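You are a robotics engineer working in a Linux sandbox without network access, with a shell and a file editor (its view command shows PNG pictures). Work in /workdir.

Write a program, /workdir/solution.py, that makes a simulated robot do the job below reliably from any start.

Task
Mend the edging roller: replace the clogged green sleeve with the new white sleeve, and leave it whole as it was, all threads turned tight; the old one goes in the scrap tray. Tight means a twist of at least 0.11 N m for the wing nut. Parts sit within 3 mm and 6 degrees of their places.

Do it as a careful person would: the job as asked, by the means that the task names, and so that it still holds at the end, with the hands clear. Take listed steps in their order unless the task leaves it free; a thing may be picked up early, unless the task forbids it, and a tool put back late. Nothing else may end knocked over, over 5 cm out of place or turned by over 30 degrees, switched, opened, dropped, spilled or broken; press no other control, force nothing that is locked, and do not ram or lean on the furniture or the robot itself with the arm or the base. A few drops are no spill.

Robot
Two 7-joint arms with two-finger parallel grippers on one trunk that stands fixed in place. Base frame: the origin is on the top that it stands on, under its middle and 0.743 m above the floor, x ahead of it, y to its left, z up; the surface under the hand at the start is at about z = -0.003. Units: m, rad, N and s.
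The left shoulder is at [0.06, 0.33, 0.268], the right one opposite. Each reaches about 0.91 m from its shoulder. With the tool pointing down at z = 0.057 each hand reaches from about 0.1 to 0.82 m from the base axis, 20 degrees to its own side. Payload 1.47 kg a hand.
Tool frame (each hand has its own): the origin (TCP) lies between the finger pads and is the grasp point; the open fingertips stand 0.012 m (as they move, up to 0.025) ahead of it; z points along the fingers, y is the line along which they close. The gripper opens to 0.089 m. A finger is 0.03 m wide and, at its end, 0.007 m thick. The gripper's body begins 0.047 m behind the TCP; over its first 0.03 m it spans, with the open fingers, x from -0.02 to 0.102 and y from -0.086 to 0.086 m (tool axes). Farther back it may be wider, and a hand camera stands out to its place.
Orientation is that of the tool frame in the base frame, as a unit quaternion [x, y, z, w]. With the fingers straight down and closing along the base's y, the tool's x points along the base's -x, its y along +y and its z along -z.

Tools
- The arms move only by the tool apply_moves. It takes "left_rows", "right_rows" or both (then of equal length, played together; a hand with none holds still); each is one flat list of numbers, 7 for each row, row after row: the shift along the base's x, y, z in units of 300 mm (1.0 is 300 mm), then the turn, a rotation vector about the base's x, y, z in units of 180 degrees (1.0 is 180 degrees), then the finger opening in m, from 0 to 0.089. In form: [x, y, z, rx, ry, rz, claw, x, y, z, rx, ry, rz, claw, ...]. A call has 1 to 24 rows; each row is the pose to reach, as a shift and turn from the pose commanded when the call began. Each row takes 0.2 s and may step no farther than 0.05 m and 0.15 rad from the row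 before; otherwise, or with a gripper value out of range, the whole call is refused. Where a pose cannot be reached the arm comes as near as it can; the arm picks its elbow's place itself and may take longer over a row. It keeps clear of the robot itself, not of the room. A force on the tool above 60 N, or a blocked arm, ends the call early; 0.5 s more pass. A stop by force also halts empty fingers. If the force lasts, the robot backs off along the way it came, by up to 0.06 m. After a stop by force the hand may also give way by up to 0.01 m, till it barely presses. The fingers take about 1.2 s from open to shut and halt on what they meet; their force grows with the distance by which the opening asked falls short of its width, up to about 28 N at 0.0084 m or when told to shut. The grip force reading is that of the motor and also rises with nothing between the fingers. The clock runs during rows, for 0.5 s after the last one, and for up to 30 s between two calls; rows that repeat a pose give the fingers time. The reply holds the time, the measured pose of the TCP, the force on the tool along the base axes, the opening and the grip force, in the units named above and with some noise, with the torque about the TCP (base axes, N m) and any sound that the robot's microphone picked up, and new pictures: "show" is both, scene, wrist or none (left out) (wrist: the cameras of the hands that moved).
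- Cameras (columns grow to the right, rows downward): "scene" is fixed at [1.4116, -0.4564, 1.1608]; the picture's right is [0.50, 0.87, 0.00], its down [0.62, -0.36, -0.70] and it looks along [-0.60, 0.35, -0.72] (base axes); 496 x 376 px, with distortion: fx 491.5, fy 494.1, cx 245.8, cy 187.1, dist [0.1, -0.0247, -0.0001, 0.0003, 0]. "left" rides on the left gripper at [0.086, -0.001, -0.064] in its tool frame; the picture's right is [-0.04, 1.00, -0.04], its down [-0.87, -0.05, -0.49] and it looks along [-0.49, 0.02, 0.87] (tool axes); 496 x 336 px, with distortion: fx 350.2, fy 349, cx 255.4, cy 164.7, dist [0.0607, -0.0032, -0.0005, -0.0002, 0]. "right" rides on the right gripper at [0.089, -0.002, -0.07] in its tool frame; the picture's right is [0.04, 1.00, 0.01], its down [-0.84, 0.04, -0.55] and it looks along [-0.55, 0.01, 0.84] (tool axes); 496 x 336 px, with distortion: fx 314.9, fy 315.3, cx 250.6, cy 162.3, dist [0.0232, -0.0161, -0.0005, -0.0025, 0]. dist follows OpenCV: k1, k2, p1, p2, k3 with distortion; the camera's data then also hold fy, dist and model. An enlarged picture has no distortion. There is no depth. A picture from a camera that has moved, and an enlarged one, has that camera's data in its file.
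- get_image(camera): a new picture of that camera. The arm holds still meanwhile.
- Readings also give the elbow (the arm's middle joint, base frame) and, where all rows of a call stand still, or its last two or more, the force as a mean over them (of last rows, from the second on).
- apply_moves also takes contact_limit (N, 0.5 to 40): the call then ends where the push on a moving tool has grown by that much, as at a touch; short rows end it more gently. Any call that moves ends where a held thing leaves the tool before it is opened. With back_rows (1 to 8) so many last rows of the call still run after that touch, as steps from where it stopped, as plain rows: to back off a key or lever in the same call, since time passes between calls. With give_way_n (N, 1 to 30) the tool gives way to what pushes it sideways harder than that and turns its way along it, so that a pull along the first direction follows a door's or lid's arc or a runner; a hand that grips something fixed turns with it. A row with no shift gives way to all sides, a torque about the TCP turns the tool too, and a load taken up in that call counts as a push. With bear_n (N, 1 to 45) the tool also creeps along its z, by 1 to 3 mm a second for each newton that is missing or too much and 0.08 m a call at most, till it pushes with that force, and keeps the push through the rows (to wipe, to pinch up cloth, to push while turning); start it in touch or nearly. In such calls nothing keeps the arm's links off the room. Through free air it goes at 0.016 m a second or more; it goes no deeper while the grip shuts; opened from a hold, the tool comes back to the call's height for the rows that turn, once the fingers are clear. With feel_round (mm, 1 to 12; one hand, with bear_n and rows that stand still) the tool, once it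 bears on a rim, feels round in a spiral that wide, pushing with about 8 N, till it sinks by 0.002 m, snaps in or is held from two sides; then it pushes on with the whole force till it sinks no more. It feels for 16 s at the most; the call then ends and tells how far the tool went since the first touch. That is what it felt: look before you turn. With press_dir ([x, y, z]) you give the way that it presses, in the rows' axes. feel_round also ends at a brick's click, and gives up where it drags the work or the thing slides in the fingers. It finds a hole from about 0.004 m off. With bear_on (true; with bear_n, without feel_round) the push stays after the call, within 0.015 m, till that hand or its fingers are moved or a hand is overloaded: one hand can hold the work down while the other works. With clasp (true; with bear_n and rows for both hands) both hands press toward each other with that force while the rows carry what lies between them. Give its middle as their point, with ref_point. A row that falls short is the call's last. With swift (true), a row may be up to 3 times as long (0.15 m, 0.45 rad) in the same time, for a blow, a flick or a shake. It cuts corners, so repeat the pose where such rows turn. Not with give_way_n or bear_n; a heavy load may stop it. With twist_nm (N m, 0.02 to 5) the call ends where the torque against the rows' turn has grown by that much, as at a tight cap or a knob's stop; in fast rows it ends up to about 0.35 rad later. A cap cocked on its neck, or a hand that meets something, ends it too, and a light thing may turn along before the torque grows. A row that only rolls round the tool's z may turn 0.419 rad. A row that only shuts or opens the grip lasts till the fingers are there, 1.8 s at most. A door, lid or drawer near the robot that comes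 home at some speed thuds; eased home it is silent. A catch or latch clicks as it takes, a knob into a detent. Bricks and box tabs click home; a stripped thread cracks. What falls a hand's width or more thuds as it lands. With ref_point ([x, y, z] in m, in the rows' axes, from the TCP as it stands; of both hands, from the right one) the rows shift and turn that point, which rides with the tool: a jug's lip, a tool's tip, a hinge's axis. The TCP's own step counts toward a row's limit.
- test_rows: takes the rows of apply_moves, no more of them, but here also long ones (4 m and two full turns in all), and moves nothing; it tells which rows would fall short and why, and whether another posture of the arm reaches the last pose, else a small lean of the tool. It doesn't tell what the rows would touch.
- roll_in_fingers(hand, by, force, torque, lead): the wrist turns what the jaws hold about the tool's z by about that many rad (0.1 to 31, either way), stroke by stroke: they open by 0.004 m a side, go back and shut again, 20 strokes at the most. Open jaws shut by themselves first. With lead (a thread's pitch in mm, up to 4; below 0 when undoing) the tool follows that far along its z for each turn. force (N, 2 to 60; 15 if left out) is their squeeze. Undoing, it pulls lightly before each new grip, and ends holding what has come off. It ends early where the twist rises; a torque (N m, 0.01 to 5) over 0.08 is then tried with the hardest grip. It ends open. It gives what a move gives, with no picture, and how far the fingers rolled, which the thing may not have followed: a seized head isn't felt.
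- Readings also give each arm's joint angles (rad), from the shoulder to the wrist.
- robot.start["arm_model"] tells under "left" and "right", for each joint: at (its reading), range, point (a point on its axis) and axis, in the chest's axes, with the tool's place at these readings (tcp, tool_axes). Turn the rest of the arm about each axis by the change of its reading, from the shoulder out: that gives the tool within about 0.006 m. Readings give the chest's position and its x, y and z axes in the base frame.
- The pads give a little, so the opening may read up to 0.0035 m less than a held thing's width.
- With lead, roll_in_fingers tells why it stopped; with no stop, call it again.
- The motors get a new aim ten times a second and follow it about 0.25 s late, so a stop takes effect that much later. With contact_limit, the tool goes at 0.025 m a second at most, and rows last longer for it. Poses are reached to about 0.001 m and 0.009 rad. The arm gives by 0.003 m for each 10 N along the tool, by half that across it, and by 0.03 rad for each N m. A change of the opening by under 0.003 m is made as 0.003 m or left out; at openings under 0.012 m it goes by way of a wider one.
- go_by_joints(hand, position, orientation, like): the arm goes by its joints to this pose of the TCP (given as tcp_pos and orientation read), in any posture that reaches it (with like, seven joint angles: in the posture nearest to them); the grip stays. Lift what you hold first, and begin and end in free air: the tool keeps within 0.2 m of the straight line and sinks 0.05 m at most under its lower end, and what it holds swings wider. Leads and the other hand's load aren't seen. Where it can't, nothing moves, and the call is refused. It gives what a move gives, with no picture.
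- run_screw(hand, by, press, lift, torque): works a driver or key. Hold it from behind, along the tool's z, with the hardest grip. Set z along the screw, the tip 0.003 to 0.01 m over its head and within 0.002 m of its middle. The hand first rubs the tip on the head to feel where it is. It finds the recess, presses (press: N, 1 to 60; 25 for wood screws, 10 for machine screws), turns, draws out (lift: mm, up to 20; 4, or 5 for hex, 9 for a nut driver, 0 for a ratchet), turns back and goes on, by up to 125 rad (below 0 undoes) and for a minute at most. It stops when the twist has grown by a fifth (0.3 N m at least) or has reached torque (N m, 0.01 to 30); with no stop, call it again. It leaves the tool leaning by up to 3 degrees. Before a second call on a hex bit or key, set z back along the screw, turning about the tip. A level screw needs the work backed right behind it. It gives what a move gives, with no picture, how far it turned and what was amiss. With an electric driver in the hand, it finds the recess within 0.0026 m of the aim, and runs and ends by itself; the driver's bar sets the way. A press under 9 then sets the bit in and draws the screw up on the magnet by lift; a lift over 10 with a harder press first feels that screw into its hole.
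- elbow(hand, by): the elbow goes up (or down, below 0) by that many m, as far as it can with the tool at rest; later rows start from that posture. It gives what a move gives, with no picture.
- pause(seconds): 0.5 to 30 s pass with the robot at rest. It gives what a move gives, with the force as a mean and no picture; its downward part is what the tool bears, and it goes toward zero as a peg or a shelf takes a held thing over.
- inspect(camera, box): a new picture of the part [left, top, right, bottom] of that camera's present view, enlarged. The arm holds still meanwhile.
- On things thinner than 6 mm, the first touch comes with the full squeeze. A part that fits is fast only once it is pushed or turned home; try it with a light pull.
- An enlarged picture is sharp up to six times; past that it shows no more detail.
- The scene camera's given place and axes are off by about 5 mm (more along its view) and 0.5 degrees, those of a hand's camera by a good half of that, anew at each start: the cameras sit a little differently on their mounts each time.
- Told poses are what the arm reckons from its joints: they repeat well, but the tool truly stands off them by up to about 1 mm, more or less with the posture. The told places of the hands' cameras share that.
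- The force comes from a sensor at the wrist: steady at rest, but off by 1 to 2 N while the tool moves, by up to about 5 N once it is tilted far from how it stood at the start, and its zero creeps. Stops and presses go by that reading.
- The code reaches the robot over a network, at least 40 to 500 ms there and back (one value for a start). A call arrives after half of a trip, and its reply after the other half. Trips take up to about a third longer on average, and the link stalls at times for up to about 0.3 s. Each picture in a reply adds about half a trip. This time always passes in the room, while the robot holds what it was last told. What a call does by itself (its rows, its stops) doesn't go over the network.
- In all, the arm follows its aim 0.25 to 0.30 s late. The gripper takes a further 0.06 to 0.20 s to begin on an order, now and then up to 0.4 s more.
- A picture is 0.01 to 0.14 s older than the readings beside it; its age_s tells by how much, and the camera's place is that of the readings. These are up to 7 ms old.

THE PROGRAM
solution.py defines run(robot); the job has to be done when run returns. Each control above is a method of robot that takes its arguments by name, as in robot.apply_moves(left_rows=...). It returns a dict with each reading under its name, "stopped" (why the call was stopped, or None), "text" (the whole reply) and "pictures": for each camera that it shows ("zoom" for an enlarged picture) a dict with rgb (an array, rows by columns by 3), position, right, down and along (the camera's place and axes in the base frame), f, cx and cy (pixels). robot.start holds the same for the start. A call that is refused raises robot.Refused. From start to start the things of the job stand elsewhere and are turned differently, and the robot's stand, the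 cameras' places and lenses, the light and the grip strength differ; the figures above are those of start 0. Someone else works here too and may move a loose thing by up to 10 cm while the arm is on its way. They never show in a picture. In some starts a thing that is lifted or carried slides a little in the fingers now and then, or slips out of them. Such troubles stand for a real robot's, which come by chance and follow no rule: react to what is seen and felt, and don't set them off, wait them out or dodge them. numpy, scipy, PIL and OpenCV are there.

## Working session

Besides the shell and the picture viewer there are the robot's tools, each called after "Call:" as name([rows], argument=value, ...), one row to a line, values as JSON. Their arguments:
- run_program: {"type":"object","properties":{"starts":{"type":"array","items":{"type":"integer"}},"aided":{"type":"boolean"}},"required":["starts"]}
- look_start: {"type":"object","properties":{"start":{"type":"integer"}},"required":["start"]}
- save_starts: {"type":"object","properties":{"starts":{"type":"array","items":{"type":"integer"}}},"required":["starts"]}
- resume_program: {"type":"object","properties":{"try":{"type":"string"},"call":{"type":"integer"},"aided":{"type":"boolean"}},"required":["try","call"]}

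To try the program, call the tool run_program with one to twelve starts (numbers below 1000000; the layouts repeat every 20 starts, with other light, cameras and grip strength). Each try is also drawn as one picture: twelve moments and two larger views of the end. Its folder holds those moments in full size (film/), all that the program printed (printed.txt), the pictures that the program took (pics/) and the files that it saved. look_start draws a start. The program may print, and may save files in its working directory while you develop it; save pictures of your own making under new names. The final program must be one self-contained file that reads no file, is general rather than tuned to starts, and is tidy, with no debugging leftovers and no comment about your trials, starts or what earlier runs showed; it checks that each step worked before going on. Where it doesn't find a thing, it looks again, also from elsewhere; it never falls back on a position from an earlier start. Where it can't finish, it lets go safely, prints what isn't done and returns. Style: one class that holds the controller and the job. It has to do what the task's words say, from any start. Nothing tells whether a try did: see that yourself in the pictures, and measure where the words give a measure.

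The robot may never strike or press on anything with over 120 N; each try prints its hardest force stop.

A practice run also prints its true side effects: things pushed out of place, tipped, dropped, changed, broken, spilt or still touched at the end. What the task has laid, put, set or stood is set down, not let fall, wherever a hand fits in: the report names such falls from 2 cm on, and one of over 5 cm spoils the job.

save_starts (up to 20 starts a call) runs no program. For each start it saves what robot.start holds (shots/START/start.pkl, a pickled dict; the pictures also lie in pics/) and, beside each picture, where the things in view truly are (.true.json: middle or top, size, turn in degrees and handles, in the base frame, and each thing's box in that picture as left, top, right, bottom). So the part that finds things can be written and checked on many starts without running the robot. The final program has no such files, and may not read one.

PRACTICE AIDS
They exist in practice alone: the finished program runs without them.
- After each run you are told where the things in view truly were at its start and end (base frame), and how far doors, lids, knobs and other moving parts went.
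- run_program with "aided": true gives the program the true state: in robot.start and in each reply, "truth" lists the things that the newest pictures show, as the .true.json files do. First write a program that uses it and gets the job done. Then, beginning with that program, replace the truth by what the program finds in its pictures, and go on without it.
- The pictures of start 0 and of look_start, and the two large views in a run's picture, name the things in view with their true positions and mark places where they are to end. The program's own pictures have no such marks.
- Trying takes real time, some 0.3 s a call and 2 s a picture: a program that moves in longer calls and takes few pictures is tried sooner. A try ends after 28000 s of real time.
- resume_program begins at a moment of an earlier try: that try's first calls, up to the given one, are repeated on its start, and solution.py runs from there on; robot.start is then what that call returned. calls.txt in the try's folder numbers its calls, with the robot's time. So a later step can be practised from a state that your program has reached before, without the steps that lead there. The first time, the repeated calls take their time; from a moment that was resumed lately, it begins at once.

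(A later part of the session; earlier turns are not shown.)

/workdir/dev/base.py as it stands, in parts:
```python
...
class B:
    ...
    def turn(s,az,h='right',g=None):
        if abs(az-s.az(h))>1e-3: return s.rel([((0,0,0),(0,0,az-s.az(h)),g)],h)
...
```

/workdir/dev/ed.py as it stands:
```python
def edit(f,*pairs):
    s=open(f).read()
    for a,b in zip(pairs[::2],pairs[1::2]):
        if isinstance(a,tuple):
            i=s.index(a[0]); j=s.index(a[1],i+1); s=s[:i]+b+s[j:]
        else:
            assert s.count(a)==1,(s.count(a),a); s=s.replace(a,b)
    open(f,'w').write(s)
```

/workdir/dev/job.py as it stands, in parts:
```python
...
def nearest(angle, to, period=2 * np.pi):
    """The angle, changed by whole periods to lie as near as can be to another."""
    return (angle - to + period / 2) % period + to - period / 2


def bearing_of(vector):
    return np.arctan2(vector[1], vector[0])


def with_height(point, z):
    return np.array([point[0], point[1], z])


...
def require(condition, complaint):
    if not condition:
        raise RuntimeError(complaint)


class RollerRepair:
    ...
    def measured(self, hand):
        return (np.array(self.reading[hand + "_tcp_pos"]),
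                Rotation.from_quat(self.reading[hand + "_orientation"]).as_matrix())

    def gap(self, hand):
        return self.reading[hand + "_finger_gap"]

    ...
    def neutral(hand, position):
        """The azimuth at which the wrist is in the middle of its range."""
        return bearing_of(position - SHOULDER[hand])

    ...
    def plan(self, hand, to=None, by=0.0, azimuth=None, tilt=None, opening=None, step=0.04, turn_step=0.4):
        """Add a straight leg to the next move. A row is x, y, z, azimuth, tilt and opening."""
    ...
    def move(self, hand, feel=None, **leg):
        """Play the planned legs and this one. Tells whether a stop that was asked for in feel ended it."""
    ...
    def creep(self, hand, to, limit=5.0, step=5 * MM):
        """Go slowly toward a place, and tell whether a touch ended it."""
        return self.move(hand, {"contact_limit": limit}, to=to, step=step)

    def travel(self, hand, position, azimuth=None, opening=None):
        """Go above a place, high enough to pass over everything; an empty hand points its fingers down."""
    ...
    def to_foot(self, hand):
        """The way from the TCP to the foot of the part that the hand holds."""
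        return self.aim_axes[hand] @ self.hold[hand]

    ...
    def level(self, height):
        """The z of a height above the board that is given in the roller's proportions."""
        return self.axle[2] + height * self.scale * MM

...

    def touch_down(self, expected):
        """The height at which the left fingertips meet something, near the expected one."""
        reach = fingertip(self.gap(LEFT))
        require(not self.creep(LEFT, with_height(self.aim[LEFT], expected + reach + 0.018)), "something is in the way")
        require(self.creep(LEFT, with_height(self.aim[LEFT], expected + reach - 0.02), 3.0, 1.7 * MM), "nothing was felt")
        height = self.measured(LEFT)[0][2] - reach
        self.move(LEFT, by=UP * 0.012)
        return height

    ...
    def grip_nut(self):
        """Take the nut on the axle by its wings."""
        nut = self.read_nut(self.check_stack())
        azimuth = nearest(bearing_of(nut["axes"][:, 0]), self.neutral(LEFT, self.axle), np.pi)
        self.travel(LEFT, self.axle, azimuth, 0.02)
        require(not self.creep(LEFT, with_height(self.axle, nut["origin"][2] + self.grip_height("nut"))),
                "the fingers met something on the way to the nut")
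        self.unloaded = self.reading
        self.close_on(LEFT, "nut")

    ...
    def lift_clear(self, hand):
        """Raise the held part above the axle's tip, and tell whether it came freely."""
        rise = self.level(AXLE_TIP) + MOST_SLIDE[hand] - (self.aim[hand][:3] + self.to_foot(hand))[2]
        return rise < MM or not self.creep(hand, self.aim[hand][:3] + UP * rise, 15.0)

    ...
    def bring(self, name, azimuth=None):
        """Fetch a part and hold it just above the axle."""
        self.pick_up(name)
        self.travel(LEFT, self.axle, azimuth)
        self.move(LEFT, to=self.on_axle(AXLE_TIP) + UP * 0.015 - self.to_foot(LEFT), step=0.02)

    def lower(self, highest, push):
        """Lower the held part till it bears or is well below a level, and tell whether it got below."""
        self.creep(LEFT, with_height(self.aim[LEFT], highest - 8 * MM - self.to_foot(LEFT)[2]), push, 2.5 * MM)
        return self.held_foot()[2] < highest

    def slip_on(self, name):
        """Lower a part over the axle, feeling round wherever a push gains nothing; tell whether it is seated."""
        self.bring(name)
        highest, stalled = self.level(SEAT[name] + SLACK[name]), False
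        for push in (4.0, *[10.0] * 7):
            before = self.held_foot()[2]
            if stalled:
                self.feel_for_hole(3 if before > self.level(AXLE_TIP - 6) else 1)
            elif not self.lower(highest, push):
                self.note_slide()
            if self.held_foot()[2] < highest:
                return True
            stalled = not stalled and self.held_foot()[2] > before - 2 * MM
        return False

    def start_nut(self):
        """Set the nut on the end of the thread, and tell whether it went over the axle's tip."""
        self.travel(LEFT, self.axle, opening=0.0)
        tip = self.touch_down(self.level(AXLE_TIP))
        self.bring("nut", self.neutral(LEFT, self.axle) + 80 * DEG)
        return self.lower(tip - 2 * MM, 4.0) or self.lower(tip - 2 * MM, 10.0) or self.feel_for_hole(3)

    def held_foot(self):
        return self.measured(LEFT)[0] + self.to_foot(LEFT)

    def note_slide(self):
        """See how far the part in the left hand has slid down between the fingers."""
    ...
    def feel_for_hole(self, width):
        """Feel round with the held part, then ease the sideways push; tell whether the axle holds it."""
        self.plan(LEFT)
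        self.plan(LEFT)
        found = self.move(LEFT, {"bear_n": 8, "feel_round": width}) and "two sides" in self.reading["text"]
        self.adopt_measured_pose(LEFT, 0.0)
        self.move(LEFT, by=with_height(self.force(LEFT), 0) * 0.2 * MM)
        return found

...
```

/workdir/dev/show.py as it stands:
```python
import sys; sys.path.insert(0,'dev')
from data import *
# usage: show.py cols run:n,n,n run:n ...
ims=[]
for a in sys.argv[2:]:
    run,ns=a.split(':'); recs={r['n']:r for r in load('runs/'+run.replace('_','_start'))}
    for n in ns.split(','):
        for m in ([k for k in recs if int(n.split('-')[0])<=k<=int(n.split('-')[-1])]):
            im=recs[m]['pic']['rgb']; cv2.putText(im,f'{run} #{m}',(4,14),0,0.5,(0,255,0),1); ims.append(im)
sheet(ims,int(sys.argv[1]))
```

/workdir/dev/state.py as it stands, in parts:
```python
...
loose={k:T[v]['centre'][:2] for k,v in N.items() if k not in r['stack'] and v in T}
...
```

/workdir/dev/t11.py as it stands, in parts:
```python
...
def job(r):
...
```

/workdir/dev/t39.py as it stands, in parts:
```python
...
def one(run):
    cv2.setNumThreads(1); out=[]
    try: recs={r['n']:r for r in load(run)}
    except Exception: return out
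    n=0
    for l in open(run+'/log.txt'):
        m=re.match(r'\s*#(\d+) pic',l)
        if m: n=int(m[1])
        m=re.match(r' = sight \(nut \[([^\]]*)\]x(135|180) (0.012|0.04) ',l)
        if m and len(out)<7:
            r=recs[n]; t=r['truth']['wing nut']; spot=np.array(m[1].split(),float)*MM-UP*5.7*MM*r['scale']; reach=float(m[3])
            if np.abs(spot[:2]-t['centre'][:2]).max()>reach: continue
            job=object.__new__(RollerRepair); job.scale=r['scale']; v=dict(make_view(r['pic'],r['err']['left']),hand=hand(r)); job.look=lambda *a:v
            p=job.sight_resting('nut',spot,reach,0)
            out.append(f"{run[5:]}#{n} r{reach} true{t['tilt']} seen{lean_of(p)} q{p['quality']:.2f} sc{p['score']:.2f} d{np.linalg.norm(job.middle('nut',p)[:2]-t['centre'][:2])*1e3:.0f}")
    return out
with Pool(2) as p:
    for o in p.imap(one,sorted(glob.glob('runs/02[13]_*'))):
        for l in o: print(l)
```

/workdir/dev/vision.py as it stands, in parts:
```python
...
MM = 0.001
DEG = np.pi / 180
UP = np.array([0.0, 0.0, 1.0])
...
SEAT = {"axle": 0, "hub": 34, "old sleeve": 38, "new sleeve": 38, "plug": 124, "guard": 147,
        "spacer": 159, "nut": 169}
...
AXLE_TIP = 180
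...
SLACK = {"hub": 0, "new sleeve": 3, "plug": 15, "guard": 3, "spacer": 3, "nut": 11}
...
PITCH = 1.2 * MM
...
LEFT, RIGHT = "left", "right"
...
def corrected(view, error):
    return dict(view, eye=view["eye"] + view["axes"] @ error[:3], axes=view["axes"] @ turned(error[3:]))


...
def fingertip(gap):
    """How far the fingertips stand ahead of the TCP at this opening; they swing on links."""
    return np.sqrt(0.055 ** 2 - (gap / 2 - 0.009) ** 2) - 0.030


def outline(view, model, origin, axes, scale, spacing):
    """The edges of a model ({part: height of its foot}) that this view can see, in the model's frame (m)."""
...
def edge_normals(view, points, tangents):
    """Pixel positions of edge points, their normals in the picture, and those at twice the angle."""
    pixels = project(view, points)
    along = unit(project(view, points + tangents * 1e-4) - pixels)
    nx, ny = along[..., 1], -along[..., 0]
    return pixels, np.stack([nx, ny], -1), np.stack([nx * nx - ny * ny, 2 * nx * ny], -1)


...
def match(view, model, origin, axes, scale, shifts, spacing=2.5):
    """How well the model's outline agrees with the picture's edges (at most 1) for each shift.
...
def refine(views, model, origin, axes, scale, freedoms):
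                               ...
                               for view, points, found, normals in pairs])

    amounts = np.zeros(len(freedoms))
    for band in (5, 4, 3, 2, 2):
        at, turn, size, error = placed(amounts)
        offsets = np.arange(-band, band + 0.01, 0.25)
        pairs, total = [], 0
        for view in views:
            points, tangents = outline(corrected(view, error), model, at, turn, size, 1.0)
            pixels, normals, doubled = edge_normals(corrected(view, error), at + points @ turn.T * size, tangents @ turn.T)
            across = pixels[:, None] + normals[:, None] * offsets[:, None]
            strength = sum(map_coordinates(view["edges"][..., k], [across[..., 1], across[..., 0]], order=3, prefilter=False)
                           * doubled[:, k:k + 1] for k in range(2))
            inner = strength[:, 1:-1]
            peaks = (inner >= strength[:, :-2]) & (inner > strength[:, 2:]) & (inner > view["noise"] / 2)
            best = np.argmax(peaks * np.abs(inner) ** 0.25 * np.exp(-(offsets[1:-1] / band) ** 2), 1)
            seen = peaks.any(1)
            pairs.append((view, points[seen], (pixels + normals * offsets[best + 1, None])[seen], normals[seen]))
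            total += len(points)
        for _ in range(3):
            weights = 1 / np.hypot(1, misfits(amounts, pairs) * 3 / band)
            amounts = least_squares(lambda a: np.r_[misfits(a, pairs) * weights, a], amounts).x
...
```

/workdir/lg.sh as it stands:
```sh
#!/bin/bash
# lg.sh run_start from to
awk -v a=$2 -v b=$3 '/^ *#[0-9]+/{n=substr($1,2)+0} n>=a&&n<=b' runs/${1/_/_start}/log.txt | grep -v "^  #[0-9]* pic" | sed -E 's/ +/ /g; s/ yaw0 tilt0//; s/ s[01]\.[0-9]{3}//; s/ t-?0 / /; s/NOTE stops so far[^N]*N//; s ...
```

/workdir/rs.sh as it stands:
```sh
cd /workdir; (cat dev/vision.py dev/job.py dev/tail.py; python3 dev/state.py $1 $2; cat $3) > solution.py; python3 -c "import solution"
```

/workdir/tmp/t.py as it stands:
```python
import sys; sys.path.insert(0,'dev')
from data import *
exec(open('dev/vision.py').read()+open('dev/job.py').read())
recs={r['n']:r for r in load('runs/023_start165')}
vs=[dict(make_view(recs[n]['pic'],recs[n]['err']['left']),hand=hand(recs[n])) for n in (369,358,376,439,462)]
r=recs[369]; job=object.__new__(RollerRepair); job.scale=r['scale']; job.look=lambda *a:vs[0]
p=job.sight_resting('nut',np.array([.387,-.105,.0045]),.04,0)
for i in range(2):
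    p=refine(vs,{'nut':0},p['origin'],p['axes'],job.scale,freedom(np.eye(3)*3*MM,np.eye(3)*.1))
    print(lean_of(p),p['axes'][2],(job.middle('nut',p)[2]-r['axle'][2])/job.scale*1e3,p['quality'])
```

Call:
run_program(starts=[160,172,173,174,175,176,177,178,179,180,186,193], aided=true)

```text
start 160: the program ran to its end; ended at 861 s after 367 calls; force stops 0; side effects: none; picture: runs/025_start160/film.png
truly, at the start (base frame, m): new white sleeve middle [0.406, 0.105, 0.056], turned 150.0 degrees; black end plug middle [0.438, -0.009, 0.148], turned -4.0 degrees; yellow edge guard middle [0.438, -0.009, 0.166], turned -4.0 degrees; brass spacer middle [0.438, -0.009, 0.178], turned -4.0 degrees; wing nut middle [0.438, -0.009, 0.196], turned 153.0 degrees; clogged green sleeve middle [0.438, -0.009, 0.097], turned -4.0 degrees; roller scrap top [0.781, -0.034, 0.007], turned -4.0 degrees
truly, at the end (base frame, m): new white sleeve middle [0.438, -0.009, 0.097], turned 147.0 degrees; black end plug middle [0.438, -0.009, 0.148], turned 110.0 degrees; yellow edge guard middle [0.438, -0.009, 0.166], turned -48.0 degrees; brass spacer middle [0.438, -0.009, 0.178], turned 132.0 degrees; wing nut middle [0.438, -0.009, 0.194], turned 4.0 degrees; clogged green sleeve middle [0.772, -0.054, 0.06], turned -26.0 degrees; roller scrap top [0.781, -0.034, 0.007], turned -4.0 degrees
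calls 367 pics 69 real 1402 cpu 25

start 172: the program ran to its end; ended at 784 s after 377 calls; force stops 0; side effects: none; picture: runs/025_start172/film.png
truly, at the start (base frame, m): new white sleeve middle [0.401, 0.137, 0.044], turned 166.0 degrees; yellow edge guard middle [0.432, 0.03, 0.139], turned 3.0 degrees; brass spacer middle [0.432, 0.03, 0.149], turned 3.0 degrees; wing nut middle [0.432, 0.03, 0.164], turned 3.0 degrees; clogged green sleeve middle [0.432, 0.03, 0.079], turned 3.0 degrees; roller scrap top [0.757, 0.046, 0.001], turned 3.0 degrees; repair board middle [0.458, 0.032, -0.005], turned 3.0 degrees; clamped roller frame middle [0.525, 0.035, 0.081], turned 3.0 degrees
truly, at the end (base frame, m): new white sleeve middle [0.432, 0.031, 0.079], turned 165.0 degrees; yellow edge guard middle [0.432, 0.031, 0.139], turned -46.0 degrees; brass spacer middle [0.432, 0.031, 0.149], turned -31.0 degrees; wing nut middle [0.432, 0.031, 0.164], turned 115.0 degrees; clogged green sleeve middle [0.744, 0.029, 0.047], turned -12.0 degrees; roller scrap top [0.757, 0.046, 0.001], turned 3.0 degrees; repair board middle [0.458, 0.032, -0.005], turned 3.0 degrees; clamped roller frame middle [0.525, 0.035, 0.081], turned 3.0 degrees
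calls 377 pics 69 real 1400 cpu 25

start 173: the program ran to its end; ended at 770 s after 384 calls; force stops 0; side effects: none; picture: runs/025_start173/film.png
truly, at the start (base frame, m): new white sleeve middle [0.333, 0.147, 0.052], turned 118.0 degrees; black end plug middle [0.418, 0.051, 0.142], turned 5.0 degrees; yellow edge guard middle [0.418, 0.051, 0.16], turned 5.0 degrees; brass spacer middle [0.418, 0.051, 0.171], turned 5.0 degrees; wing nut middle [0.418, 0.051, 0.188], turned 5.0 degrees; clogged green sleeve middle [0.418, 0.051, 0.092], turned 5.0 degrees; roller scrap top [0.75, 0.082, 0.004], turned 5.0 degrees; repair board middle [0.458, 0.054, -0.004], turned 5.0 degrees; clamped roller frame middle [0.523, 0.061, 0.094], turned 5.0 degrees
truly, at the end (base frame, m): new white sleeve middle [0.418, 0.05, 0.092], turned 115.0 degrees; black end plug middle [0.418, 0.05, 0.142], turned 103.0 degrees; yellow edge guard middle [0.418, 0.05, 0.16], turned -17.0 degrees; brass spacer middle [0.418, 0.05, 0.171], turned -40.0 degrees; wing nut middle [0.418, 0.05, 0.188], turned 47.0 degrees; clogged green sleeve middle [0.743, 0.062, 0.056], turned -11.0 degrees; roller scrap top [0.75, 0.081, 0.004], turned 5.0 degrees; repair board middle [0.457, 0.054, -0.004], turned 5.0 degrees; clamped roller frame middle [0.523, 0.06, 0.094], turned 5.0 degrees
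calls 384 pics 68 real 1453 cpu 25

start 174: the program ran to its end; ended at 817 s after 413 calls; force stops 0; side effects: none; picture: runs/025_start174/film.png
truly, at the start (base frame, m): new white sleeve middle [0.447, 0.06, 0.043], turned -3.0 degrees; black end plug middle [0.485, -0.039, 0.124], turned -4.0 degrees; yellow edge guard middle [0.485, -0.039, 0.141], turned -4.0 degrees; brass spacer middle [0.485, -0.039, 0.151], turned -4.0 degrees; wing nut middle [0.485, -0.039, 0.165], turned -4.0 degrees; clogged green sleeve middle [0.485, -0.039, 0.079], turned -4.0 degrees; roller scrap top [0.811, -0.059, 0.0], turned -4.0 degrees; repair board middle [0.513, -0.041, -0.007], turned -4.0 degrees
truly, at the end (base frame, m): new white sleeve middle [0.485, -0.038, 0.079], turned 0.0 degrees; yellow edge guard middle [0.485, -0.039, 0.14], turned -94.0 degrees; brass spacer middle [0.485, -0.038, 0.15], turned -45.0 degrees; wing nut middle [0.485, -0.039, 0.165], turned 81.0 degrees; clogged green sleeve middle [0.801, -0.076, 0.047], turned -18.0 degrees; roller scrap top [0.811, -0.059, 0.0], turned -4.0 degrees
calls 413 pics 76 real 1686 cpu 31

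start 175: the program ran to its end; ended at 729 s after 379 calls; force stops 0; side effects: none; picture: runs/025_start175/film.png
truly, at the start (base frame, m): new white sleeve middle [0.291, 0.069, 0.045], turned 41.0 degrees; black end plug middle [0.426, 0.027, 0.127], turned 0.0 degrees; yellow edge guard middle [0.426, 0.027, 0.144], turned 0.0 degrees; brass spacer middle [0.426, 0.027, 0.154], turned 0.0 degrees; wing nut middle [0.426, 0.027, 0.17], turned 17.0 degrees; clogged green sleeve middle [0.426, 0.027, 0.082], turned 0.0 degrees; roller scrap top [0.761, 0.03, 0.001], turned 0.0 degrees; repair board middle [0.452, 0.027, -0.006], turned 0.0 degrees; clamped roller frame middle [0.522, 0.028, 0.084], turned 0.0 degrees
truly, at the end (base frame, m): new white sleeve middle [0.426, 0.028, 0.081], turned 41.0 degrees; grey inner hub middle [0.426, 0.028, 0.038], turned 3.0 degrees; black end plug middle [0.426, 0.028, 0.127], turned -92.0 degrees; yellow edge guard middle [0.426, 0.028, 0.144], turned -49.0 degrees; brass spacer middle [0.426, 0.028, 0.154], turned -33.0 degrees; wing nut middle [0.426, 0.028, 0.169], turned 157.0 degrees; clogged green sleeve middle [0.752, 0.018, 0.049], turned -16.0 degrees; roller scrap top [0.761, 0.03, 0.001], turned 0.0 degrees; repair board middle [0.452, 0.027, -0.006], turned 0.0 degrees
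calls 379 pics 67 real 1366 cpu 24

start 176: the program ran to its end; ended at 779 s after 372 calls; force stops 0; side effects: none; picture: runs/025_start176/film.png
truly, at the start (base frame, m): new white sleeve middle [0.4, 0.146, 0.052], turned -83.0 degrees; yellow edge guard middle [0.466, 0.038, 0.147], turned 3.0 degrees; brass spacer middle [0.466, 0.038, 0.156], turned 3.0 degrees; wing nut middle [0.466, 0.038, 0.171], turned 3.0 degrees; clogged green sleeve middle [0.466, 0.038, 0.087], turned 3.0 degrees; roller scrap top [0.789, 0.054, 0.009], turned 3.0 degrees; repair board middle [0.492, 0.039, 0.002], turned 3.0 degrees; clamped roller frame middle [0.558, 0.042, 0.089], turned 3.0 degrees
truly, at the end (base frame, m): new white sleeve middle [0.466, 0.038, 0.087], turned -83.0 degrees; yellow edge guard middle [0.466, 0.037, 0.147], turned -42.0 degrees; brass spacer middle [0.466, 0.037, 0.156], turned -40.0 degrees; wing nut middle [0.466, 0.038, 0.171], turned 82.0 degrees; clogged green sleeve middle [0.777, 0.034, 0.055], turned -12.0 degrees; roller scrap top [0.789, 0.054, 0.009], turned 3.0 degrees; repair board middle [0.492, 0.039, 0.002], turned 3.0 degrees
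calls 372 pics 67 real 1392 cpu 24

start 177: the program ran to its end; ended at 786 s after 410 calls; force stops 1, the hardest at 60 N; side effects: none; picture: runs/025_start177/film.png
truly, at the start (base frame, m): new white sleeve middle [0.406, 0.145, 0.056], turned -35.0 degrees; black end plug middle [0.424, 0.044, 0.144], turned 3.0 degrees; yellow edge guard middle [0.424, 0.044, 0.162], turned 3.0 degrees; brass spacer middle [0.424, 0.044, 0.173], turned 3.0 degrees; wing nut middle [0.424, 0.044, 0.189], turned 3.0 degrees; clogged green sleeve middle [0.424, 0.044, 0.095], turned 3.0 degrees; roller scrap top [0.751, 0.062, 0.009], turned 3.0 degrees; clamped roller frame middle [0.526, 0.049, 0.097], turned 3.0 degrees; repair board middle [0.461, 0.046, 0.002], turned 3.0 degrees
truly, at the end (base frame, m): new white sleeve middle [0.423, 0.043, 0.095], turned -72.0 degrees; yellow edge guard middle [0.422, 0.044, 0.162], turned -5.0 degrees; brass spacer middle [0.423, 0.044, 0.172], turned -42.0 degrees; wing nut middle [0.423, 0.044, 0.189], turned 130.0 degrees; clogged green sleeve middle [0.743, 0.042, 0.06], turned -14.0 degrees; roller scrap top [0.751, 0.061, 0.009], turned 3.0 degrees; repair board middle [0.461, 0.046, 0.002], turned 3.0 degrees; clamped roller frame middle [0.525, 0.049, 0.097], turned 3.0 degrees
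#228 the fingers met something on the way to the plug
calls 410 pics 85 real 1528 cpu 27

start 178: the program ran to its end; ended at 825 s after 396 calls; force stops 0; side effects: none; picture: runs/025_start178/film.png
truly, at the start (base frame, m): new white sleeve middle [0.359, 0.126, 0.045], turned 36.0 degrees; black end plug middle [0.432, 0.011, 0.125], turned -1.0 degrees; yellow edge guard middle [0.432, 0.011, 0.141], turned -1.0 degrees; brass spacer middle [0.432, 0.011, 0.151], turned -1.0 degrees; wing nut middle [0.432, 0.011, 0.166], turned -1.0 degrees; clogged green sleeve middle [0.432, 0.011, 0.08], turned -1.0 degrees; roller scrap top [0.758, 0.003, 0.001], turned -1.0 degrees; clamped roller frame middle [0.526, 0.008, 0.082], turned -1.0 degrees; repair board middle [0.459, 0.01, -0.005], turned -1.0 degrees
truly, at the end (base frame, m): new white sleeve middle [0.431, 0.011, 0.08], turned 38.0 degrees; black end plug middle [0.431, 0.011, 0.125], turned -90.0 degrees; yellow edge guard middle [0.432, 0.012, 0.141], turned -52.0 degrees; brass spacer middle [0.432, 0.011, 0.151], turned -45.0 degrees; wing nut middle [0.432, 0.012, 0.166], turned 127.0 degrees; clogged green sleeve middle [0.747, -0.018, 0.048], turned -26.0 degrees; roller scrap top [0.758, 0.003, 0.001], turned -1.0 degrees
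#180 the old sleeve slipped out of the fingers
calls 396 pics 72 real 1547 cpu 26

start 179: the program ran to its end; ended at 1041 s after 440 calls; force stops 0; side effects: none; picture: runs/025_start179/film.png
truly, at the start (base frame, m): new white sleeve middle [0.238, 0.141, 0.057], turned 142.0 degrees; yellow edge guard middle [0.411, 0.057, 0.164], turned 6.0 degrees; brass spacer middle [0.411, 0.057, 0.175], turned 6.0 degrees; wing nut middle [0.411, 0.057, 0.192], turned -75.0 degrees; clogged green sleeve middle [0.411, 0.057, 0.096], turned 6.0 degrees; roller scrap top [0.747, 0.094, 0.009], turned 6.0 degrees
truly, at the end (base frame, m): new white sleeve middle [0.404, 0.054, 0.096], turned 143.0 degrees; yellow edge guard middle [0.404, 0.054, 0.163], turned -12.0 degrees; brass spacer middle [0.403, 0.054, 0.174], turned -32.0 degrees; wing nut middle [0.404, 0.054, 0.191], turned 134.0 degrees; clogged green sleeve middle [0.738, 0.073, 0.061], turned -10.0 degrees; roller scrap top [0.747, 0.094, 0.009], turned 6.0 degrees; clamped roller frame middle [0.507, 0.067, 0.098], turned 7.0 degrees; repair board middle [0.447, 0.061, 0.002], turned 6.0 degrees
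#321 the nut does not go onto the axle
calls 440 pics 80 real 1993 cpu 31

start 180: the program ran to its end; ended at 744 s after 372 calls; force stops 0; side effects: none; picture: runs/025_start180/film.png
truly, at the start (base frame, m): new white sleeve middle [0.406, 0.105, 0.056], turned 150.0 degrees; yellow edge guard middle [0.438, -0.009, 0.166], turned -4.0 degrees; brass spacer middle [0.438, -0.009, 0.178], turned -4.0 degrees; wing nut middle [0.438, -0.009, 0.196], turned 153.0 degrees; clogged green sleeve middle [0.438, -0.009, 0.097], turned -4.0 degrees; roller scrap top [0.781, -0.034, 0.007], turned -4.0 degrees
truly, at the end (base frame, m): new white sleeve middle [0.439, -0.01, 0.097], turned 150.0 degrees; yellow edge guard middle [0.439, -0.01, 0.166], turned -54.0 degrees; brass spacer middle [0.439, -0.009, 0.178], turned 125.0 degrees; wing nut middle [0.438, -0.009, 0.194], turned 4.0 degrees; clogged green sleeve middle [0.773, -0.052, 0.06], turned -23.0 degrees; roller scrap top [0.781, -0.034, 0.007], turned -4.0 degrees
calls 372 pics 70 real 1266 cpu 24

start 186: the program ran to its end; ended at 910 s after 417 calls; force stops 0; side effects: none; picture: runs/025_start186/film.png
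truly, at the start (base frame, m): new white sleeve middle [0.352, 0.025, 0.055], turned -31.0 degrees; black end plug middle [0.488, -0.016, 0.141], turned -2.0 degrees; yellow edge guard middle [0.488, -0.016, 0.159], turned -2.0 degrees; brass spacer middle [0.488, -0.016, 0.17], turned -2.0 degrees; wing nut middle [0.488, -0.016, 0.188], turned 51.0 degrees; clogged green sleeve middle [0.488, -0.016, 0.093], turned -2.0 degrees; roller scrap top [0.826, -0.025, 0.008], turned -2.0 degrees; repair board middle [0.521, -0.016, 0.001], turned -2.0 degrees; clamped roller frame middle [0.59, -0.018, 0.095], turned -2.0 degrees
truly, at the end (base frame, m): new white sleeve middle [0.488, -0.016, 0.093], turned -31.0 degrees; black end plug middle [0.488, -0.016, 0.141], turned 59.0 degrees; yellow edge guard middle [0.488, -0.015, 0.159], turned -122.0 degrees; brass spacer middle [0.488, -0.016, 0.17], turned -46.0 degrees; wing nut middle [0.489, -0.016, 0.186], turned 60.0 degrees; clogged green sleeve middle [0.821, -0.045, 0.059], turned -16.0 degrees; roller scrap top [0.826, -0.025, 0.008], turned -2.0 degrees
#250 the guard has been moved
calls 417 pics 84 real 1755 cpu 25

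start 193: the program ran to its end; ended at 869 s after 429 calls; force stops 0; side effects: none; picture: runs/025_start193/film.png
truly, at the start (base frame, m): new white sleeve middle [0.333, 0.147, 0.052], turned 118.0 degrees; black end plug middle [0.418, 0.051, 0.142], turned 5.0 degrees; yellow edge guard middle [0.418, 0.051, 0.16], turned 5.0 degrees; brass spacer middle [0.418, 0.051, 0.171], turned 5.0 degrees; wing nut middle [0.418, 0.051, 0.188], turned 5.0 degrees; clogged green sleeve middle [0.418, 0.051, 0.092], turned 5.0 degrees; roller scrap top [0.75, 0.082, 0.004], turned 5.0 degrees; repair board middle [0.458, 0.054, -0.004], turned 5.0 degrees
truly, at the end (base frame, m): new white sleeve middle [0.418, 0.051, 0.092], turned 118.0 degrees; black end plug middle [0.418, 0.051, 0.142], turned 104.0 degrees; yellow edge guard middle [0.418, 0.051, 0.16], turned -16.0 degrees; brass spacer middle [0.417, 0.051, 0.171], turned -39.0 degrees; wing nut middle [0.418, 0.051, 0.188], turned 48.0 degrees; clogged green sleeve middle [0.74, 0.063, 0.056], turned -11.0 degrees; roller scrap top [0.75, 0.082, 0.004], turned 5.0 degrees; repair board middle [0.457, 0.055, -0.004], turned 5.0 degrees; clamped roller frame middle [0.523, 0.061, 0.094], turned 5.0 degrees
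#294 the nut has been moved
calls 429 pics 79 real 1706 cpu 42
```

```bash
cd /workdir; ./lg.sh 025_177 222 231 220; echo; ./lg.sh 025_179 298 330 220; echo; ./lg.sh 025_178 176 184 200
```

```text
 #222 427s L [189.5 -70.3 250.4] az-162 F [-0.5 0.1 0.4] Tz 0.0 gap 88.9 
 = sight (plug [189.6 -70.5 18.1]x1 0.012 1 left) -> at[189.5 -69.3 6.3] yaw3 tilt0 q0.98 sc0.79 0.75
 = best_grasp (plug at[189.5 -69.3 6.3] yaw3 tilt0 q0.98 sc0.79 (0 -0.2618)) -> (-2.884 0 0.07) 
 #224 429s L [189.8 -68.9 250.1] az-165 F [-0.6 -0.2 0.5] Tz 0.01 gap 69.9 
 #225 431s L [189.6 -69.2 94.1] az-165 F [-0.6 0.4 0.4] Tz 0.01 gap 69.9 
 = sight (plug [189.5 -69.3 18.1]x1 0.012 0.7) -> at[189.5 -70.3 6.3] yaw-3 tilt0 q0.95 sc0.67 0.63
 #227 432s L [189.7 -69.9 74.3] az-165 F [-0.3 0.4 0.3] Tz 0.02 gap 69.9 
 TRUE plug [193. -60. 5.] yaw -74.0 tilt 0
 #228 434s L [189.5 -70.9 47.9] az-165 F [-0.5 -0.1 1.3] Tz -0.01 gap 69.9 STOP
 TRUE plug [206. -12. 5.] yaw -79.0 tilt 1
FAIL #228 take_loose the fingers met something on the way to the plug
> free_left_hand ()
 #229 435s L [189.2 -70.4 127.7] az-165 F [-0.4 -0.1 -0.2] Tz 0.0 gap 69.9 
 #230 441s L [350.1 270. 349.2] az-12 F [-0.6 0. 0.6] Tz 0.0 gap 69.9 
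> put_on (plug)
> check_stack ()
 #231 444s L [422.9 44.1 250.2] az52 F [-0.5 0.2 0.5] Tz 0.01 gap 69.9 

 #298 665s L [410.1 56.9 251.1] az52 F [-0.1 0. -0.3] Tz -0.01 gap 70.0 
 refine spacer at[410.1 57.2 4.2] q0.77 0.6
> start_nut ()
 #300 669s L [410.2 56.9 251.1] az52 F [-0.1 0.1 -0.4] Tz -0.01 gap 0.0 
 #301 670s L [410.1 57. 233.7] az52 F [-0.1 0.1 -0.2] Tz 0.0 gap 0.0 
 #302 674s L [409.6 57.4 215.5] az52 F [-0.5 0.5 0.7] Tz 0.0 gap 0.0 STOP
 #303 675s L [409.3 57.3 227.4] az52 F [ 0.1 0.3 -0.4] Tz -0.01 gap 0.0 
 = touch_down (0.1916) -> 0.1912 
> bring (nut 0.7342)
> pick_up (nut)
> take_loose (nut (0 -0.2618))
> find (nut)
 #304 679s L [363.6 -49.5 251.6] az-141 F [ 0.2 0.2 -0.3] Tz -0.01 gap 88.8 
> swing (left [363.1 -49.7 301.6] -2.468 0 (0.445 0.045 0.459 1.923 -0.019 1.178))
 #305 680s L [363.1 -49.3 301.9] az-141 F [ 0.3 0.1 -0.3] Tz -0.01 gap 88.8 J [ 0.4 0. 0.5 1.8 -0. 1.3 -1.6]
> swing (left [363.1 -49.7 301.6] -2.468 0 None)
 #306 682s L [363. -49.5 301.6] az-141 F [ 0. 0.2 -0.5] Tz -0.01 gap 88.8 J [ 0.4 0. 0.5 1.8 -0. 1.3 -1.6]
 #307 683s L [362.9 -49.6 251.4] az-141 F [ 0. 0. -0.2] Tz -0.01 gap 88.8 
 = sight (nut [363.1 -49.7 10.4]x270 0.012 1 left) -> at[362.9 -50.1 4.5] yaw87 tilt0 q0.67 sc0.43 0.36
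 = best_grasp (nut at[362.9 -50.1 4.5] yaw87 tilt0 q0.67 sc0.43 (0 -0.2618)) -> (-1.615 0 0.02722) 
 #309 689s L [363. -50.4 252. ] az-92 F [ 0.2 0.2 -0.4] Tz 0.0 gap 26.8 
 #310 691s L [363.1 -50.2 92.6] az-93 F [ 0.2 0.1 -0.3] Tz -0.01 gap 26.8 
 = sight (nut [362.9 -50.1 10.4]x1 0.012 0.7) -> at[362.9 -49.8 4.5] yaw87 tilt0 q0.83 sc0.54 0.54
 #312 693s L [362.7 -50.4 72.9] az-93 F [ 0.1 0.3 -0.3] Tz 0.0 gap 26.8 
 #313 696s L [363.1 -49.9 42.8] az-93 F [ 0. 0.1 -0.3] Tz -0.01 gap 26.8 
 = sight (nut [362.9 -49.8 10.4]x1 0.04 0.7) -> at[363. -50.2 4.5] yaw87 tilt0 q0.84 sc0.43 0.45
 #315 698s L [362.9 -49.8 42.6] az-93 F [ 0. 0.1 -0.4] Tz -0.01 gap 3.2 
 #316 702s L [410. 56.9 253.5] az42 F [ 0. 0.2 -0.6] Tz -0.01 gap 3.2 
 TRUE nut [410. 57. 213.] yaw -138.0 tilt 1
 #317 703s L [410. 57.3 244.6] az42 F [-0.1 0.3 -0.4] Tz 0.0 gap 3.2 
 TRUE nut [410. 57. 204.] yaw -138.0 tilt 1
 #318 706s L [410.4 57.2 228.1] az42 F [0.1 0.1 0.2] Tz 0.0 gap 3.2 STOP
 TRUE nut [411. 57. 188.] yaw -138.0 tilt 0
 #319 708s L [410.4 57.2 228.1] az42 F [-0.2 0.2 0.4] Tz 0.0 gap 3.2 STOP
> feel_for_hole (3)
 #320 725s L [409.6 54.1 228.1] az41 F [5.1 1.3 4.7] Tz 0.0 gap 3.2 NOTE the left tool went since the first touch: [-0.001, -0.0031, -0.0001]
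 TRUE nut [410. 54. 188.] yaw -139.0 tilt 0
 TRUE spacer [410. 54. 170.] yaw -31.0 tilt 0
 TRUE guard [410. 54. 157.] yaw -12.0 tilt 0
 TRUE new sleeve [410. 54. 44.] yaw 143.0 tilt 0
 #321 727s L [409.7 54. 228.1] az42 F [1.3 2.8 7.6] Tz 0.0 gap 3.2 
FAIL #321 put_on the nut does not go onto the axle
> free_left_hand ()
> lift_clear (left)
 #322 729s L [407.1 53.9 245.1] az42 F [ 0.2 0.2 -0.8] Tz -0.01 gap 3.2 
 TRUE nut [407. 54. 204.] yaw -138.0 tilt 1
 TRUE spacer [403. 53. 170.] yaw -31.0 tilt 0
 TRUE guard [404. 54. 157.] yaw -12.0 tilt 0
 TRUE new sleeve [404. 53. 44.] yaw 143.0 tilt 0
 TRUE frame [507. 66. 5.] yaw 7.0 tilt 0
> park (left)
 = free_spot (left nut) -> ([361.8 -49. 4.5] -1.621) 
 #323 732s L [358.4 -50.2 248.7] az-92 F [ 0. 0.2 -0.4] Tz -0.01 gap 3.2 
 TRUE nut [359. -50. 208.] yaw 88.0 tilt 1
> swing (left [359. -49.6 299.3] -1.621 0.003033 (0.312 0.038 0.602 1.944 -0.024 1.166))
 #324 733s L [359.4 -49.1 299.7] az-93 F [ 0.1 0.2 -0.7] Tz -0.01 gap 3.2 J [ 0.3 0. 0.6 1.8 -0. 1.3 -0.7]
 TRUE nut [360. -49. 259.] yaw 87.0 tilt 1
> swing (left [359. -49.6 299.3] -1.621 0.003033 None)
 #325 735s L [359.1 -49.5 299.4] az-93 F [ 0.2 0.2 -0.6] Tz 0.0 gap 3.2 J [ 0.3 0. 0.6 1.8 -0. 1.3 -0.7]
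 #326 736s L [358.6 -50. 249.1] az-93 F [ 0.1 -0.1 -0.5] Tz 0.01 gap 3.2 
 TRUE nut [359. -50. 209.] yaw 87.0 tilt 1
> set_down (left [361.8 -49. 4.5])
 #327 739s L [361.9 -49. 82.9] az-93 F [ 0.1 0.1 -0.4] Tz 0.0 gap 3.2 
 TRUE nut [362. -49. 43.] yaw 87.0 tilt 1
 #328 742s L [362. -48.8 56.6] az-93 F [ 0.1 0.2 -0.6] Tz 0.0 gap 3.2 
 TRUE nut [362. -48. 16.] yaw 87.0 tilt 1
 #329 745s L [362.1 -48.5 45.2] az-93 F [ 0.2 0.1 -0.2] Tz 0.01 gap 3.2 STOP
 TRUE nut [362. -48. 5.] yaw 87.0 tilt 0
 #330 746s L [362.1 -48.5 45.1] az-93 F [ 0.2 0.1 -0.4] Tz 0.01 gap 22.8 

 #176 366s R [383.2 -33. 140.7] az43 t45 F [ 0.2 0.8 -0.4] Tz -0.03 gap 79.6 J [ 0.8 -0.1 -0. 2.9 0. -0.5 -0. ]
 #177 369s R [427.1 7.3 115.9] az43 t45 F [ 0. 0.9 -0.4] Tz -0.06 gap 79.6 J [ 0.8 0.2 -0. 2.7 0. -0.5 0. ]
 #178 371s R [427. 7.3 116. ] az43 t45 F [ 0. 0.9 -0.2] Tz -0.06 gap 50.4 J [ 0.8 0.2 -0. 2.7 0. -0.5 -0. ]
> lift_clear (right)
 #179 375s R [427.8 7.5 205.2] az43 t45 F [-0.1 1. -1. ] Tz -0.08 gap 50.4 J [ 0.7 -0.1 0. 2.7 0. -0.2 -0. ]
 TRUE old sleeve [431. 11. 123.] yaw -1.0 tilt 0
 #180 377s R [426.8 7.7 233.9] az43 t45 F [ 0. 0.9 -0.9] Tz -0.05 gap 31.7 STOP J [ 0.7 -0.2 0. 2.7 0. -0.1 -0. ] NOTE heard: thud : the held thing left the tool
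 TRUE old sleeve [431. 11. 33.] yaw -9.0 tilt 0
> mark_lost (old sleeve [426.8 7.7 233.9 744.3 788.3 0. ])
FAIL #180 lift_clear the old sleeve slipped out of the fingers
> free_left_hand ()
 #181 379s R [427.1 7.4 233.7] az43 t45 F [ 0.2 0.9 -0.6] Tz -0.05 gap 52.0 J [ 0.7 -0.2 0. 2.7 0. -0.1 -0. ]
 #182 382s R [ 339.6 -520. 350. ] az43 F [0.1 0.4 0.1] Tz 0.02 gap 52.0 J [ 0.4 -0.7 -0.7 2.1 -0.4 1.6 -0.9]
 #183 384s R [ 339.9 -519.7 349.7] az-34 F [0.1 0.4 0. ] Tz 0.01 gap 52.0 J [ 0.1 -0.6 -0.5 2.1 -0.3 1.5 0.3]
> swing (right [ 340. -520. 400.] -0.5962 0 (0.089 -0.553 -0.497 2.128 -0.255 1.518))
 #184 386s R [ 340.2 -519.9 400.3] az-34 F [ 0.2 0.3 -0.1] Tz 0.0 gap 52.0 J [-0.1 -0.5 -0.4 2. -0.2 1.6 0.2]
> swing (right [ 340. -520. 400.] -0.5962 0 None)
```

```bash
cd /workdir; python3 - <<'E'
import sys; sys.path.insert(0,'dev')
from ed import edit
edit('dev/job.py',
('    def lower(self, highest, push):','    def held_foot'),
'''    def lower(self, highest, push):
        """Lower the held part till it bears or is well below a level, and tell whether it got below."""
        self.creep(LEFT, with_height(self.aim[LEFT], highest - 8 * MM - self.to_foot(LEFT)[2]), push, 2.5 * MM)
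        if self.held_foot()[2] > highest:
            self.note_slide()
        return self.held_foot()[2] < highest

    def slip_on(self, name):
        """Lower a part over the axle, feeling round wherever a push gains nothing; tell whether it is seated."""
        self.bring(name)
        highest, stalled = self.level(SEAT[name] + SLACK[name]), False
        for push in (4.0, *[10.0] * 7):
            before = self.held_foot()[2]
            if stalled:
                self.feel_for_hole(3 if before > self.level(AXLE_TIP - 6) else 1)
            else:
                self.lower(highest, push)
            if self.held_foot()[2] < highest:
                return True
            stalled = not stalled and self.held_foot()[2] > before - 2 * MM
        return False

    def start_nut(self):
        """Set the nut on the end of the thread, and tell whether it went over the axle's tip."""
        self.travel(LEFT, self.axle, opening=0.0)
        tip = self.touch_down(self.level(AXLE_TIP))
        self.bring("nut", self.neutral(LEFT, self.axle) + 80 * DEG)
        return self.lower(tip - 2 * MM, 4.0) or self.lower(tip - 2 * MM, 10.0) or self.feel_for_hole(3)

''',
'''        found = self.move(LEFT, {"bear_n": 8, "feel_round": width}) and "two sides" in self.reading["text"]
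''','''        stopped = self.move(LEFT, {"bear_n": 8, "feel_round": width})
        found = stopped and "two sides" in self.reading["text"]
        if not stopped:
            self.creep(LEFT, self.aim[LEFT][:3] - UP * 0.01, 2.0, 2 * MM)    # a stop by touch ends the push
''')
E
cat > dev/e9.py <<'E'
def _test(job):
    job.scrapped=True; job.tray=job.loose.pop('old sleeve'); job.loose={}
    job.aim[LEFT][5]=0; job.held[LEFT]='nut'; job.grip_width[LEFT]=0.0032; job.hold[LEFT]=np.array([0,0,0.0381])
    print(job.lower(0.1892,4.0))
    for h in (0.0381,0.036,0.0405): job.hold[LEFT][2]=h; job.note_slide()
    print(job.feel_for_hole(3)); job.lift_clear(LEFT); job.note_slide()
E
./rs.sh 025_179 317 dev/e9.py
```

```text
(no output)
```

Call:
resume_program(try="025_start179", call=317, aided=true)

```text
start 179: the program ran to its end; ended at 733 s after 12 calls; force stops 0; side effects: roller nut is still touched; picture: runs/026_start179/film.png
truly, at the start (base frame, m): new white sleeve middle [0.238, 0.141, 0.057], turned 142.0 degrees; yellow edge guard middle [0.411, 0.057, 0.164], turned 6.0 degrees; brass spacer middle [0.411, 0.057, 0.175], turned 6.0 degrees; wing nut middle [0.411, 0.057, 0.192], turned -75.0 degrees; clogged green sleeve middle [0.411, 0.057, 0.096], turned 6.0 degrees; roller scrap top [0.747, 0.094, 0.009], turned 6.0 degrees
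truly, at the end (base frame, m): new white sleeve middle [0.407, 0.054, 0.096], turned 143.0 degrees; yellow edge guard middle [0.407, 0.054, 0.164], turned -12.0 degrees; brass spacer middle [0.407, 0.054, 0.174], turned -31.0 degrees; wing nut middle [0.41, 0.054, 0.223], turned -138.0 degrees; clogged green sleeve middle [0.738, 0.073, 0.061], turned -10.0 degrees; roller scrap top [0.747, 0.094, 0.009], turned 6.0 degrees; repair board middle [0.447, 0.061, 0.002], turned 6.0 degrees; clamped roller frame middle [0.51, 0.067, 0.098], turned 7.0 degrees; scrap tray middle [0.747, 0.094, 0.021], turned 6.0 degrees
True
False
```

```bash
cd /workdir; ./lg.sh 026_179 0 30 200 | grep -v "TRUE [sgnopt][pueolr][^t]"; python3 dev/show.py 2 026_179:2,10-12
```

```text
 #1 708s L [410.4 57.5 228.2] az42 F [0. 0.3 0.3] Tz 0.0 gap 3.2 STOP
 TRUE nut [410. 57. 188.] yaw -138.0 tilt 0
 TRUE frame [514. 69. 5.] yaw 6.0 tilt 0
> note_slide ()
 slide nut believed 190.1 seen 187.1 true 188.0 score 0.42
> note_slide ()
 slide nut believed 190.1 seen 187.1 true 188.0 score 0.42
> note_slide ()
 slide nut believed 192.2 seen 187.2 true 188.0 score 0.40
> note_slide ()
 slide nut believed 187.7 seen 187.1 true 188.0 score 0.49
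> feel_for_hole (3)
 #6 728s L [409.7 53.8 228.1] az41 F [5.3 1.2 5.6] Tz 0.02 gap 3.2 NOTE the left tool went since the first touch: [-0.0006, -0.0035, -0.0002]
 TRUE nut [410. 54. 188.] yaw -139.0 tilt 0
 TRUE frame [513. 67. 5.] yaw 7.0 tilt 0
 #7 729s L [409.7 53.9 228.1] az42 F [ 0.2 0.5 -0.3] Tz 0.01 gap 3.2 STOP
 #8 730s L [409.9 53.6 228.1] az42 F [ 0.7 -0.3 -0.2] Tz 0.0 gap 3.2 
> lift_clear (left)
 #9 732s L [409.8 54. 253.3] az42 F [ 0.1 0.1 -0.6] Tz -0.01 gap 3.2 
 TRUE nut [410. 54. 213.] yaw -138.0 tilt 1
 TRUE frame [510. 67. 5.] yaw 7.0 tilt 0
> note_slide ()
 slide nut believed 212.2 seen 212.8 true 213.0 score 0.53
```

View /workdir/tmp/m.png

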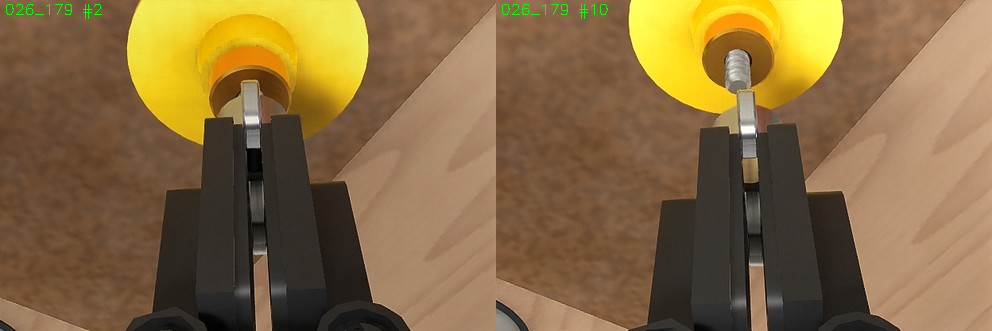

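```bash
cd /workdir; cat dev/vision.py dev/job.py > tmp/final.py; awk 'length>120{print FILENAME":"FNR": "$0}' dev/vision.py dev/job.py; python3 -m pyflakes tmp/final.py 2>&1 | head; python3 - <<'E'
import ast,re,collections
s=open('/workdir/tmp/final.py').read(); t=ast.parse(s)
names=[n.name for n in ast.walk(t) if isinstance(n,ast.FunctionDef)]+[x.id for n in t.body if isinstance(n,ast.Assign) for x in ast.walk(n.targets[0]) if isinstance(x,ast.Name)]+[a.asname or a.name for n in t.body if isinstance(n,(ast.Import,ast.ImportFrom)) for a in n.names]
use=collections.Counter([n.id for n in ast.walk(t) if isinstance(n,ast.Name) and isinstance(n.ctx,ast.Load)]+[n.attr for n in ast.walk(t) if isinstance(n,ast.Attribute) and isinstance(n.ctx,ast.Load)])
print('unused',[n for n in names if not use[n]])
print('attrs',{n.attr for n in ast.walk(t) if isinstance(n,ast.Attribute) and isinstance(n.ctx,ast.Store) and not use[n.attr]})
for f in ast.walk(t):
    if isinstance(f,ast.FunctionDef):
        L={n.id for n in ast.walk(f) if isinstance(n,ast.Name) and isinstance(n.ctx,ast.Load)}
        u=[n.id for n in ast.walk(f) if isinstance(n,ast.Name) and isinstance(n.ctx,ast.Store) and n.id not in L and n.id!='_']+[a.arg for a in f.args.args if a.arg not in L]
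        if u: print(f.name,u)
E
```

```text
dev/vision.py:282:             pixels, normals, doubled = edge_normals(corrected(view, error), at + points @ turn.T * size, tangents @ turn.T)
dev/vision.py:284:             strength = sum(map_coordinates(view["edges"][..., k], [across[..., 1], across[..., 0]], order=3, prefilter=False)
dev/job.py:358:         error = np.r_[np.mean([(fit["origin"] - place) @ view["axes"] for place, view in zip(places, around)], 0), 0, 0, 0]
dev/job.py:384:         require(self.creep(LEFT, with_height(self.aim[LEFT], expected + reach - 0.02), 3.0, 1.7 * MM), "nothing was felt")
dev/job.py:402:         self.travel(LEFT, self.axle, nearest(bearing_of(nut["axes"][:, 0]), self.neutral(LEFT, self.axle), np.pi), 0.038)
dev/job.py:443:         scores = [match(view, model, fit["origin"], fit["axes"], fit["scale"], np.zeros((1, 3)), 0.7)[0] for fit in fits]
dev/job.py:626:         """Grip a lying part at a point of its axis, as deep as the ground allows; a tilted hand uses its fingers' corners."""
dev/job.py:668:         self.plan(LEFT, by=UP * PITCH * (azimuth - self.aim[LEFT][3]) / (2 * np.pi), azimuth=azimuth, turn_step=turn_step)
python3.13: No module named pyflakes
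unused ['__init__']
attrs set()
```

```bash
cd /workdir; python3 - <<'E'
import sys; sys.path.insert(0,'dev')
from ed import edit
edit('dev/vision.py',
('            points, tangents = outline(corrected(view, error), model, at, turn, size, 1.0)','            inner = strength'),
'''            adjusted = corrected(view, error)
            points, tangents = outline(adjusted, model, at, turn, size, 1.0)
            pixels, normals, doubled = edge_normals(adjusted, at + points @ turn.T * size, tangents @ turn.T)
            columns, rows = np.moveaxis(pixels[:, None] + normals[:, None] * offsets[:, None], -1, 0)
            strength = sum(map_coordinates(view["edges"][..., k], [rows, columns], order=3, prefilter=False)
                           * doubled[:, k:k + 1] for k in range(2))
''')
edit('dev/job.py',
'''        error = np.r_[np.mean([(fit["origin"] - place) @ view["axes"] for place, view in zip(places, around)], 0), 0, 0, 0]
''','''        shifts = [(fit["origin"] - place) @ view["axes"] for place, view in zip(places, around)]
        error = np.r_[np.mean(shifts, 0), np.zeros(3)]
''',
('        reach = fingertip(self.gap(LEFT))\n','        self.move(LEFT, by=UP * 0.012)'),
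'''        reach = fingertip(self.gap(LEFT))
        touching = with_height(self.aim[LEFT], expected + reach)
        require(not self.creep(LEFT, touching + UP * 0.018), "something is in the way")
        require(self.creep(LEFT, touching - UP * 0.02, 3.0, 1.7 * MM), "nothing was felt")
        height = self.measured(LEFT)[0][2] - reach
''',
'''        self.travel(LEFT, self.axle, nearest(bearing_of(nut["axes"][:, 0]), self.neutral(LEFT, self.axle), np.pi), 0.038)
''','''        self.align_with_wings(nut, 0.038)
''',
'''        azimuth = nearest(bearing_of(nut["axes"][:, 0]), self.neutral(LEFT, self.axle), np.pi)
        self.travel(LEFT, self.axle, azimuth, 0.02)
''','''        self.align_with_wings(nut, 0.02)
''',
'''    def touch_down(self, expected):''','''    def align_with_wings(self, nut, opening):
        """Bring the left hand above the axle, with a finger on either side of the nut's wings."""
        azimuth = nearest(bearing_of(nut["axes"][:, 0]), self.neutral(LEFT, self.axle), np.pi)
        self.travel(LEFT, self.axle, azimuth, opening)

    def touch_down(self, expected):''',
'''        scores = [match(view, model, fit["origin"], fit["axes"], fit["scale"], np.zeros((1, 3)), 0.7)[0] for fit in fits]
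''','''        scores = [match(view, model, fit["origin"], fit["axes"], fit["scale"], np.zeros((1, 3)), 0.7)[0]
                  for fit in fits]
''',
'''        """Grip a lying part at a point of its axis, as deep as the ground allows; a tilted hand uses its fingers' corners."""
''','''        """Grip a lying part at a point of its axis, as deep as can be; tilted fingers use their lower corners."""
''',
'''        self.plan(LEFT, by=UP * PITCH * (azimuth - self.aim[LEFT][3]) / (2 * np.pi), azimuth=azimuth, turn_step=turn_step)
''','''        turns = (azimuth - self.aim[LEFT][3]) / (2 * np.pi)
        self.plan(LEFT, by=UP * PITCH * turns, azimuth=azimuth, turn_step=turn_step)
''')
E
cat dev/vision.py dev/job.py > solution.py; python3 -c "import solution"; awk 'length>120' solution.py; grep -n -i -E "truth|print|open\(|pickle|debug|trial" solution.py; wc -l solution.py; cp solution.py dev/final_a.py; sed -e "s/len(out)<7/n>355 and len(out)<2/; s#runs/02\[13\]_\*#runs/023_start165#" dev/t39.py > tmp/t.py; timeout 500 python3 tmp/t.py
```

```text
1330:            print(f"Stopped, as {troubles[-1]}. Not done: {self.undone()}.")
1334 solution.py
023_start165#358 r0.04 true90 seen90 q0.52 sc0.27 d4
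023_start165#369 r0.04 true90 seen90 q0.70 sc0.32 d5
```

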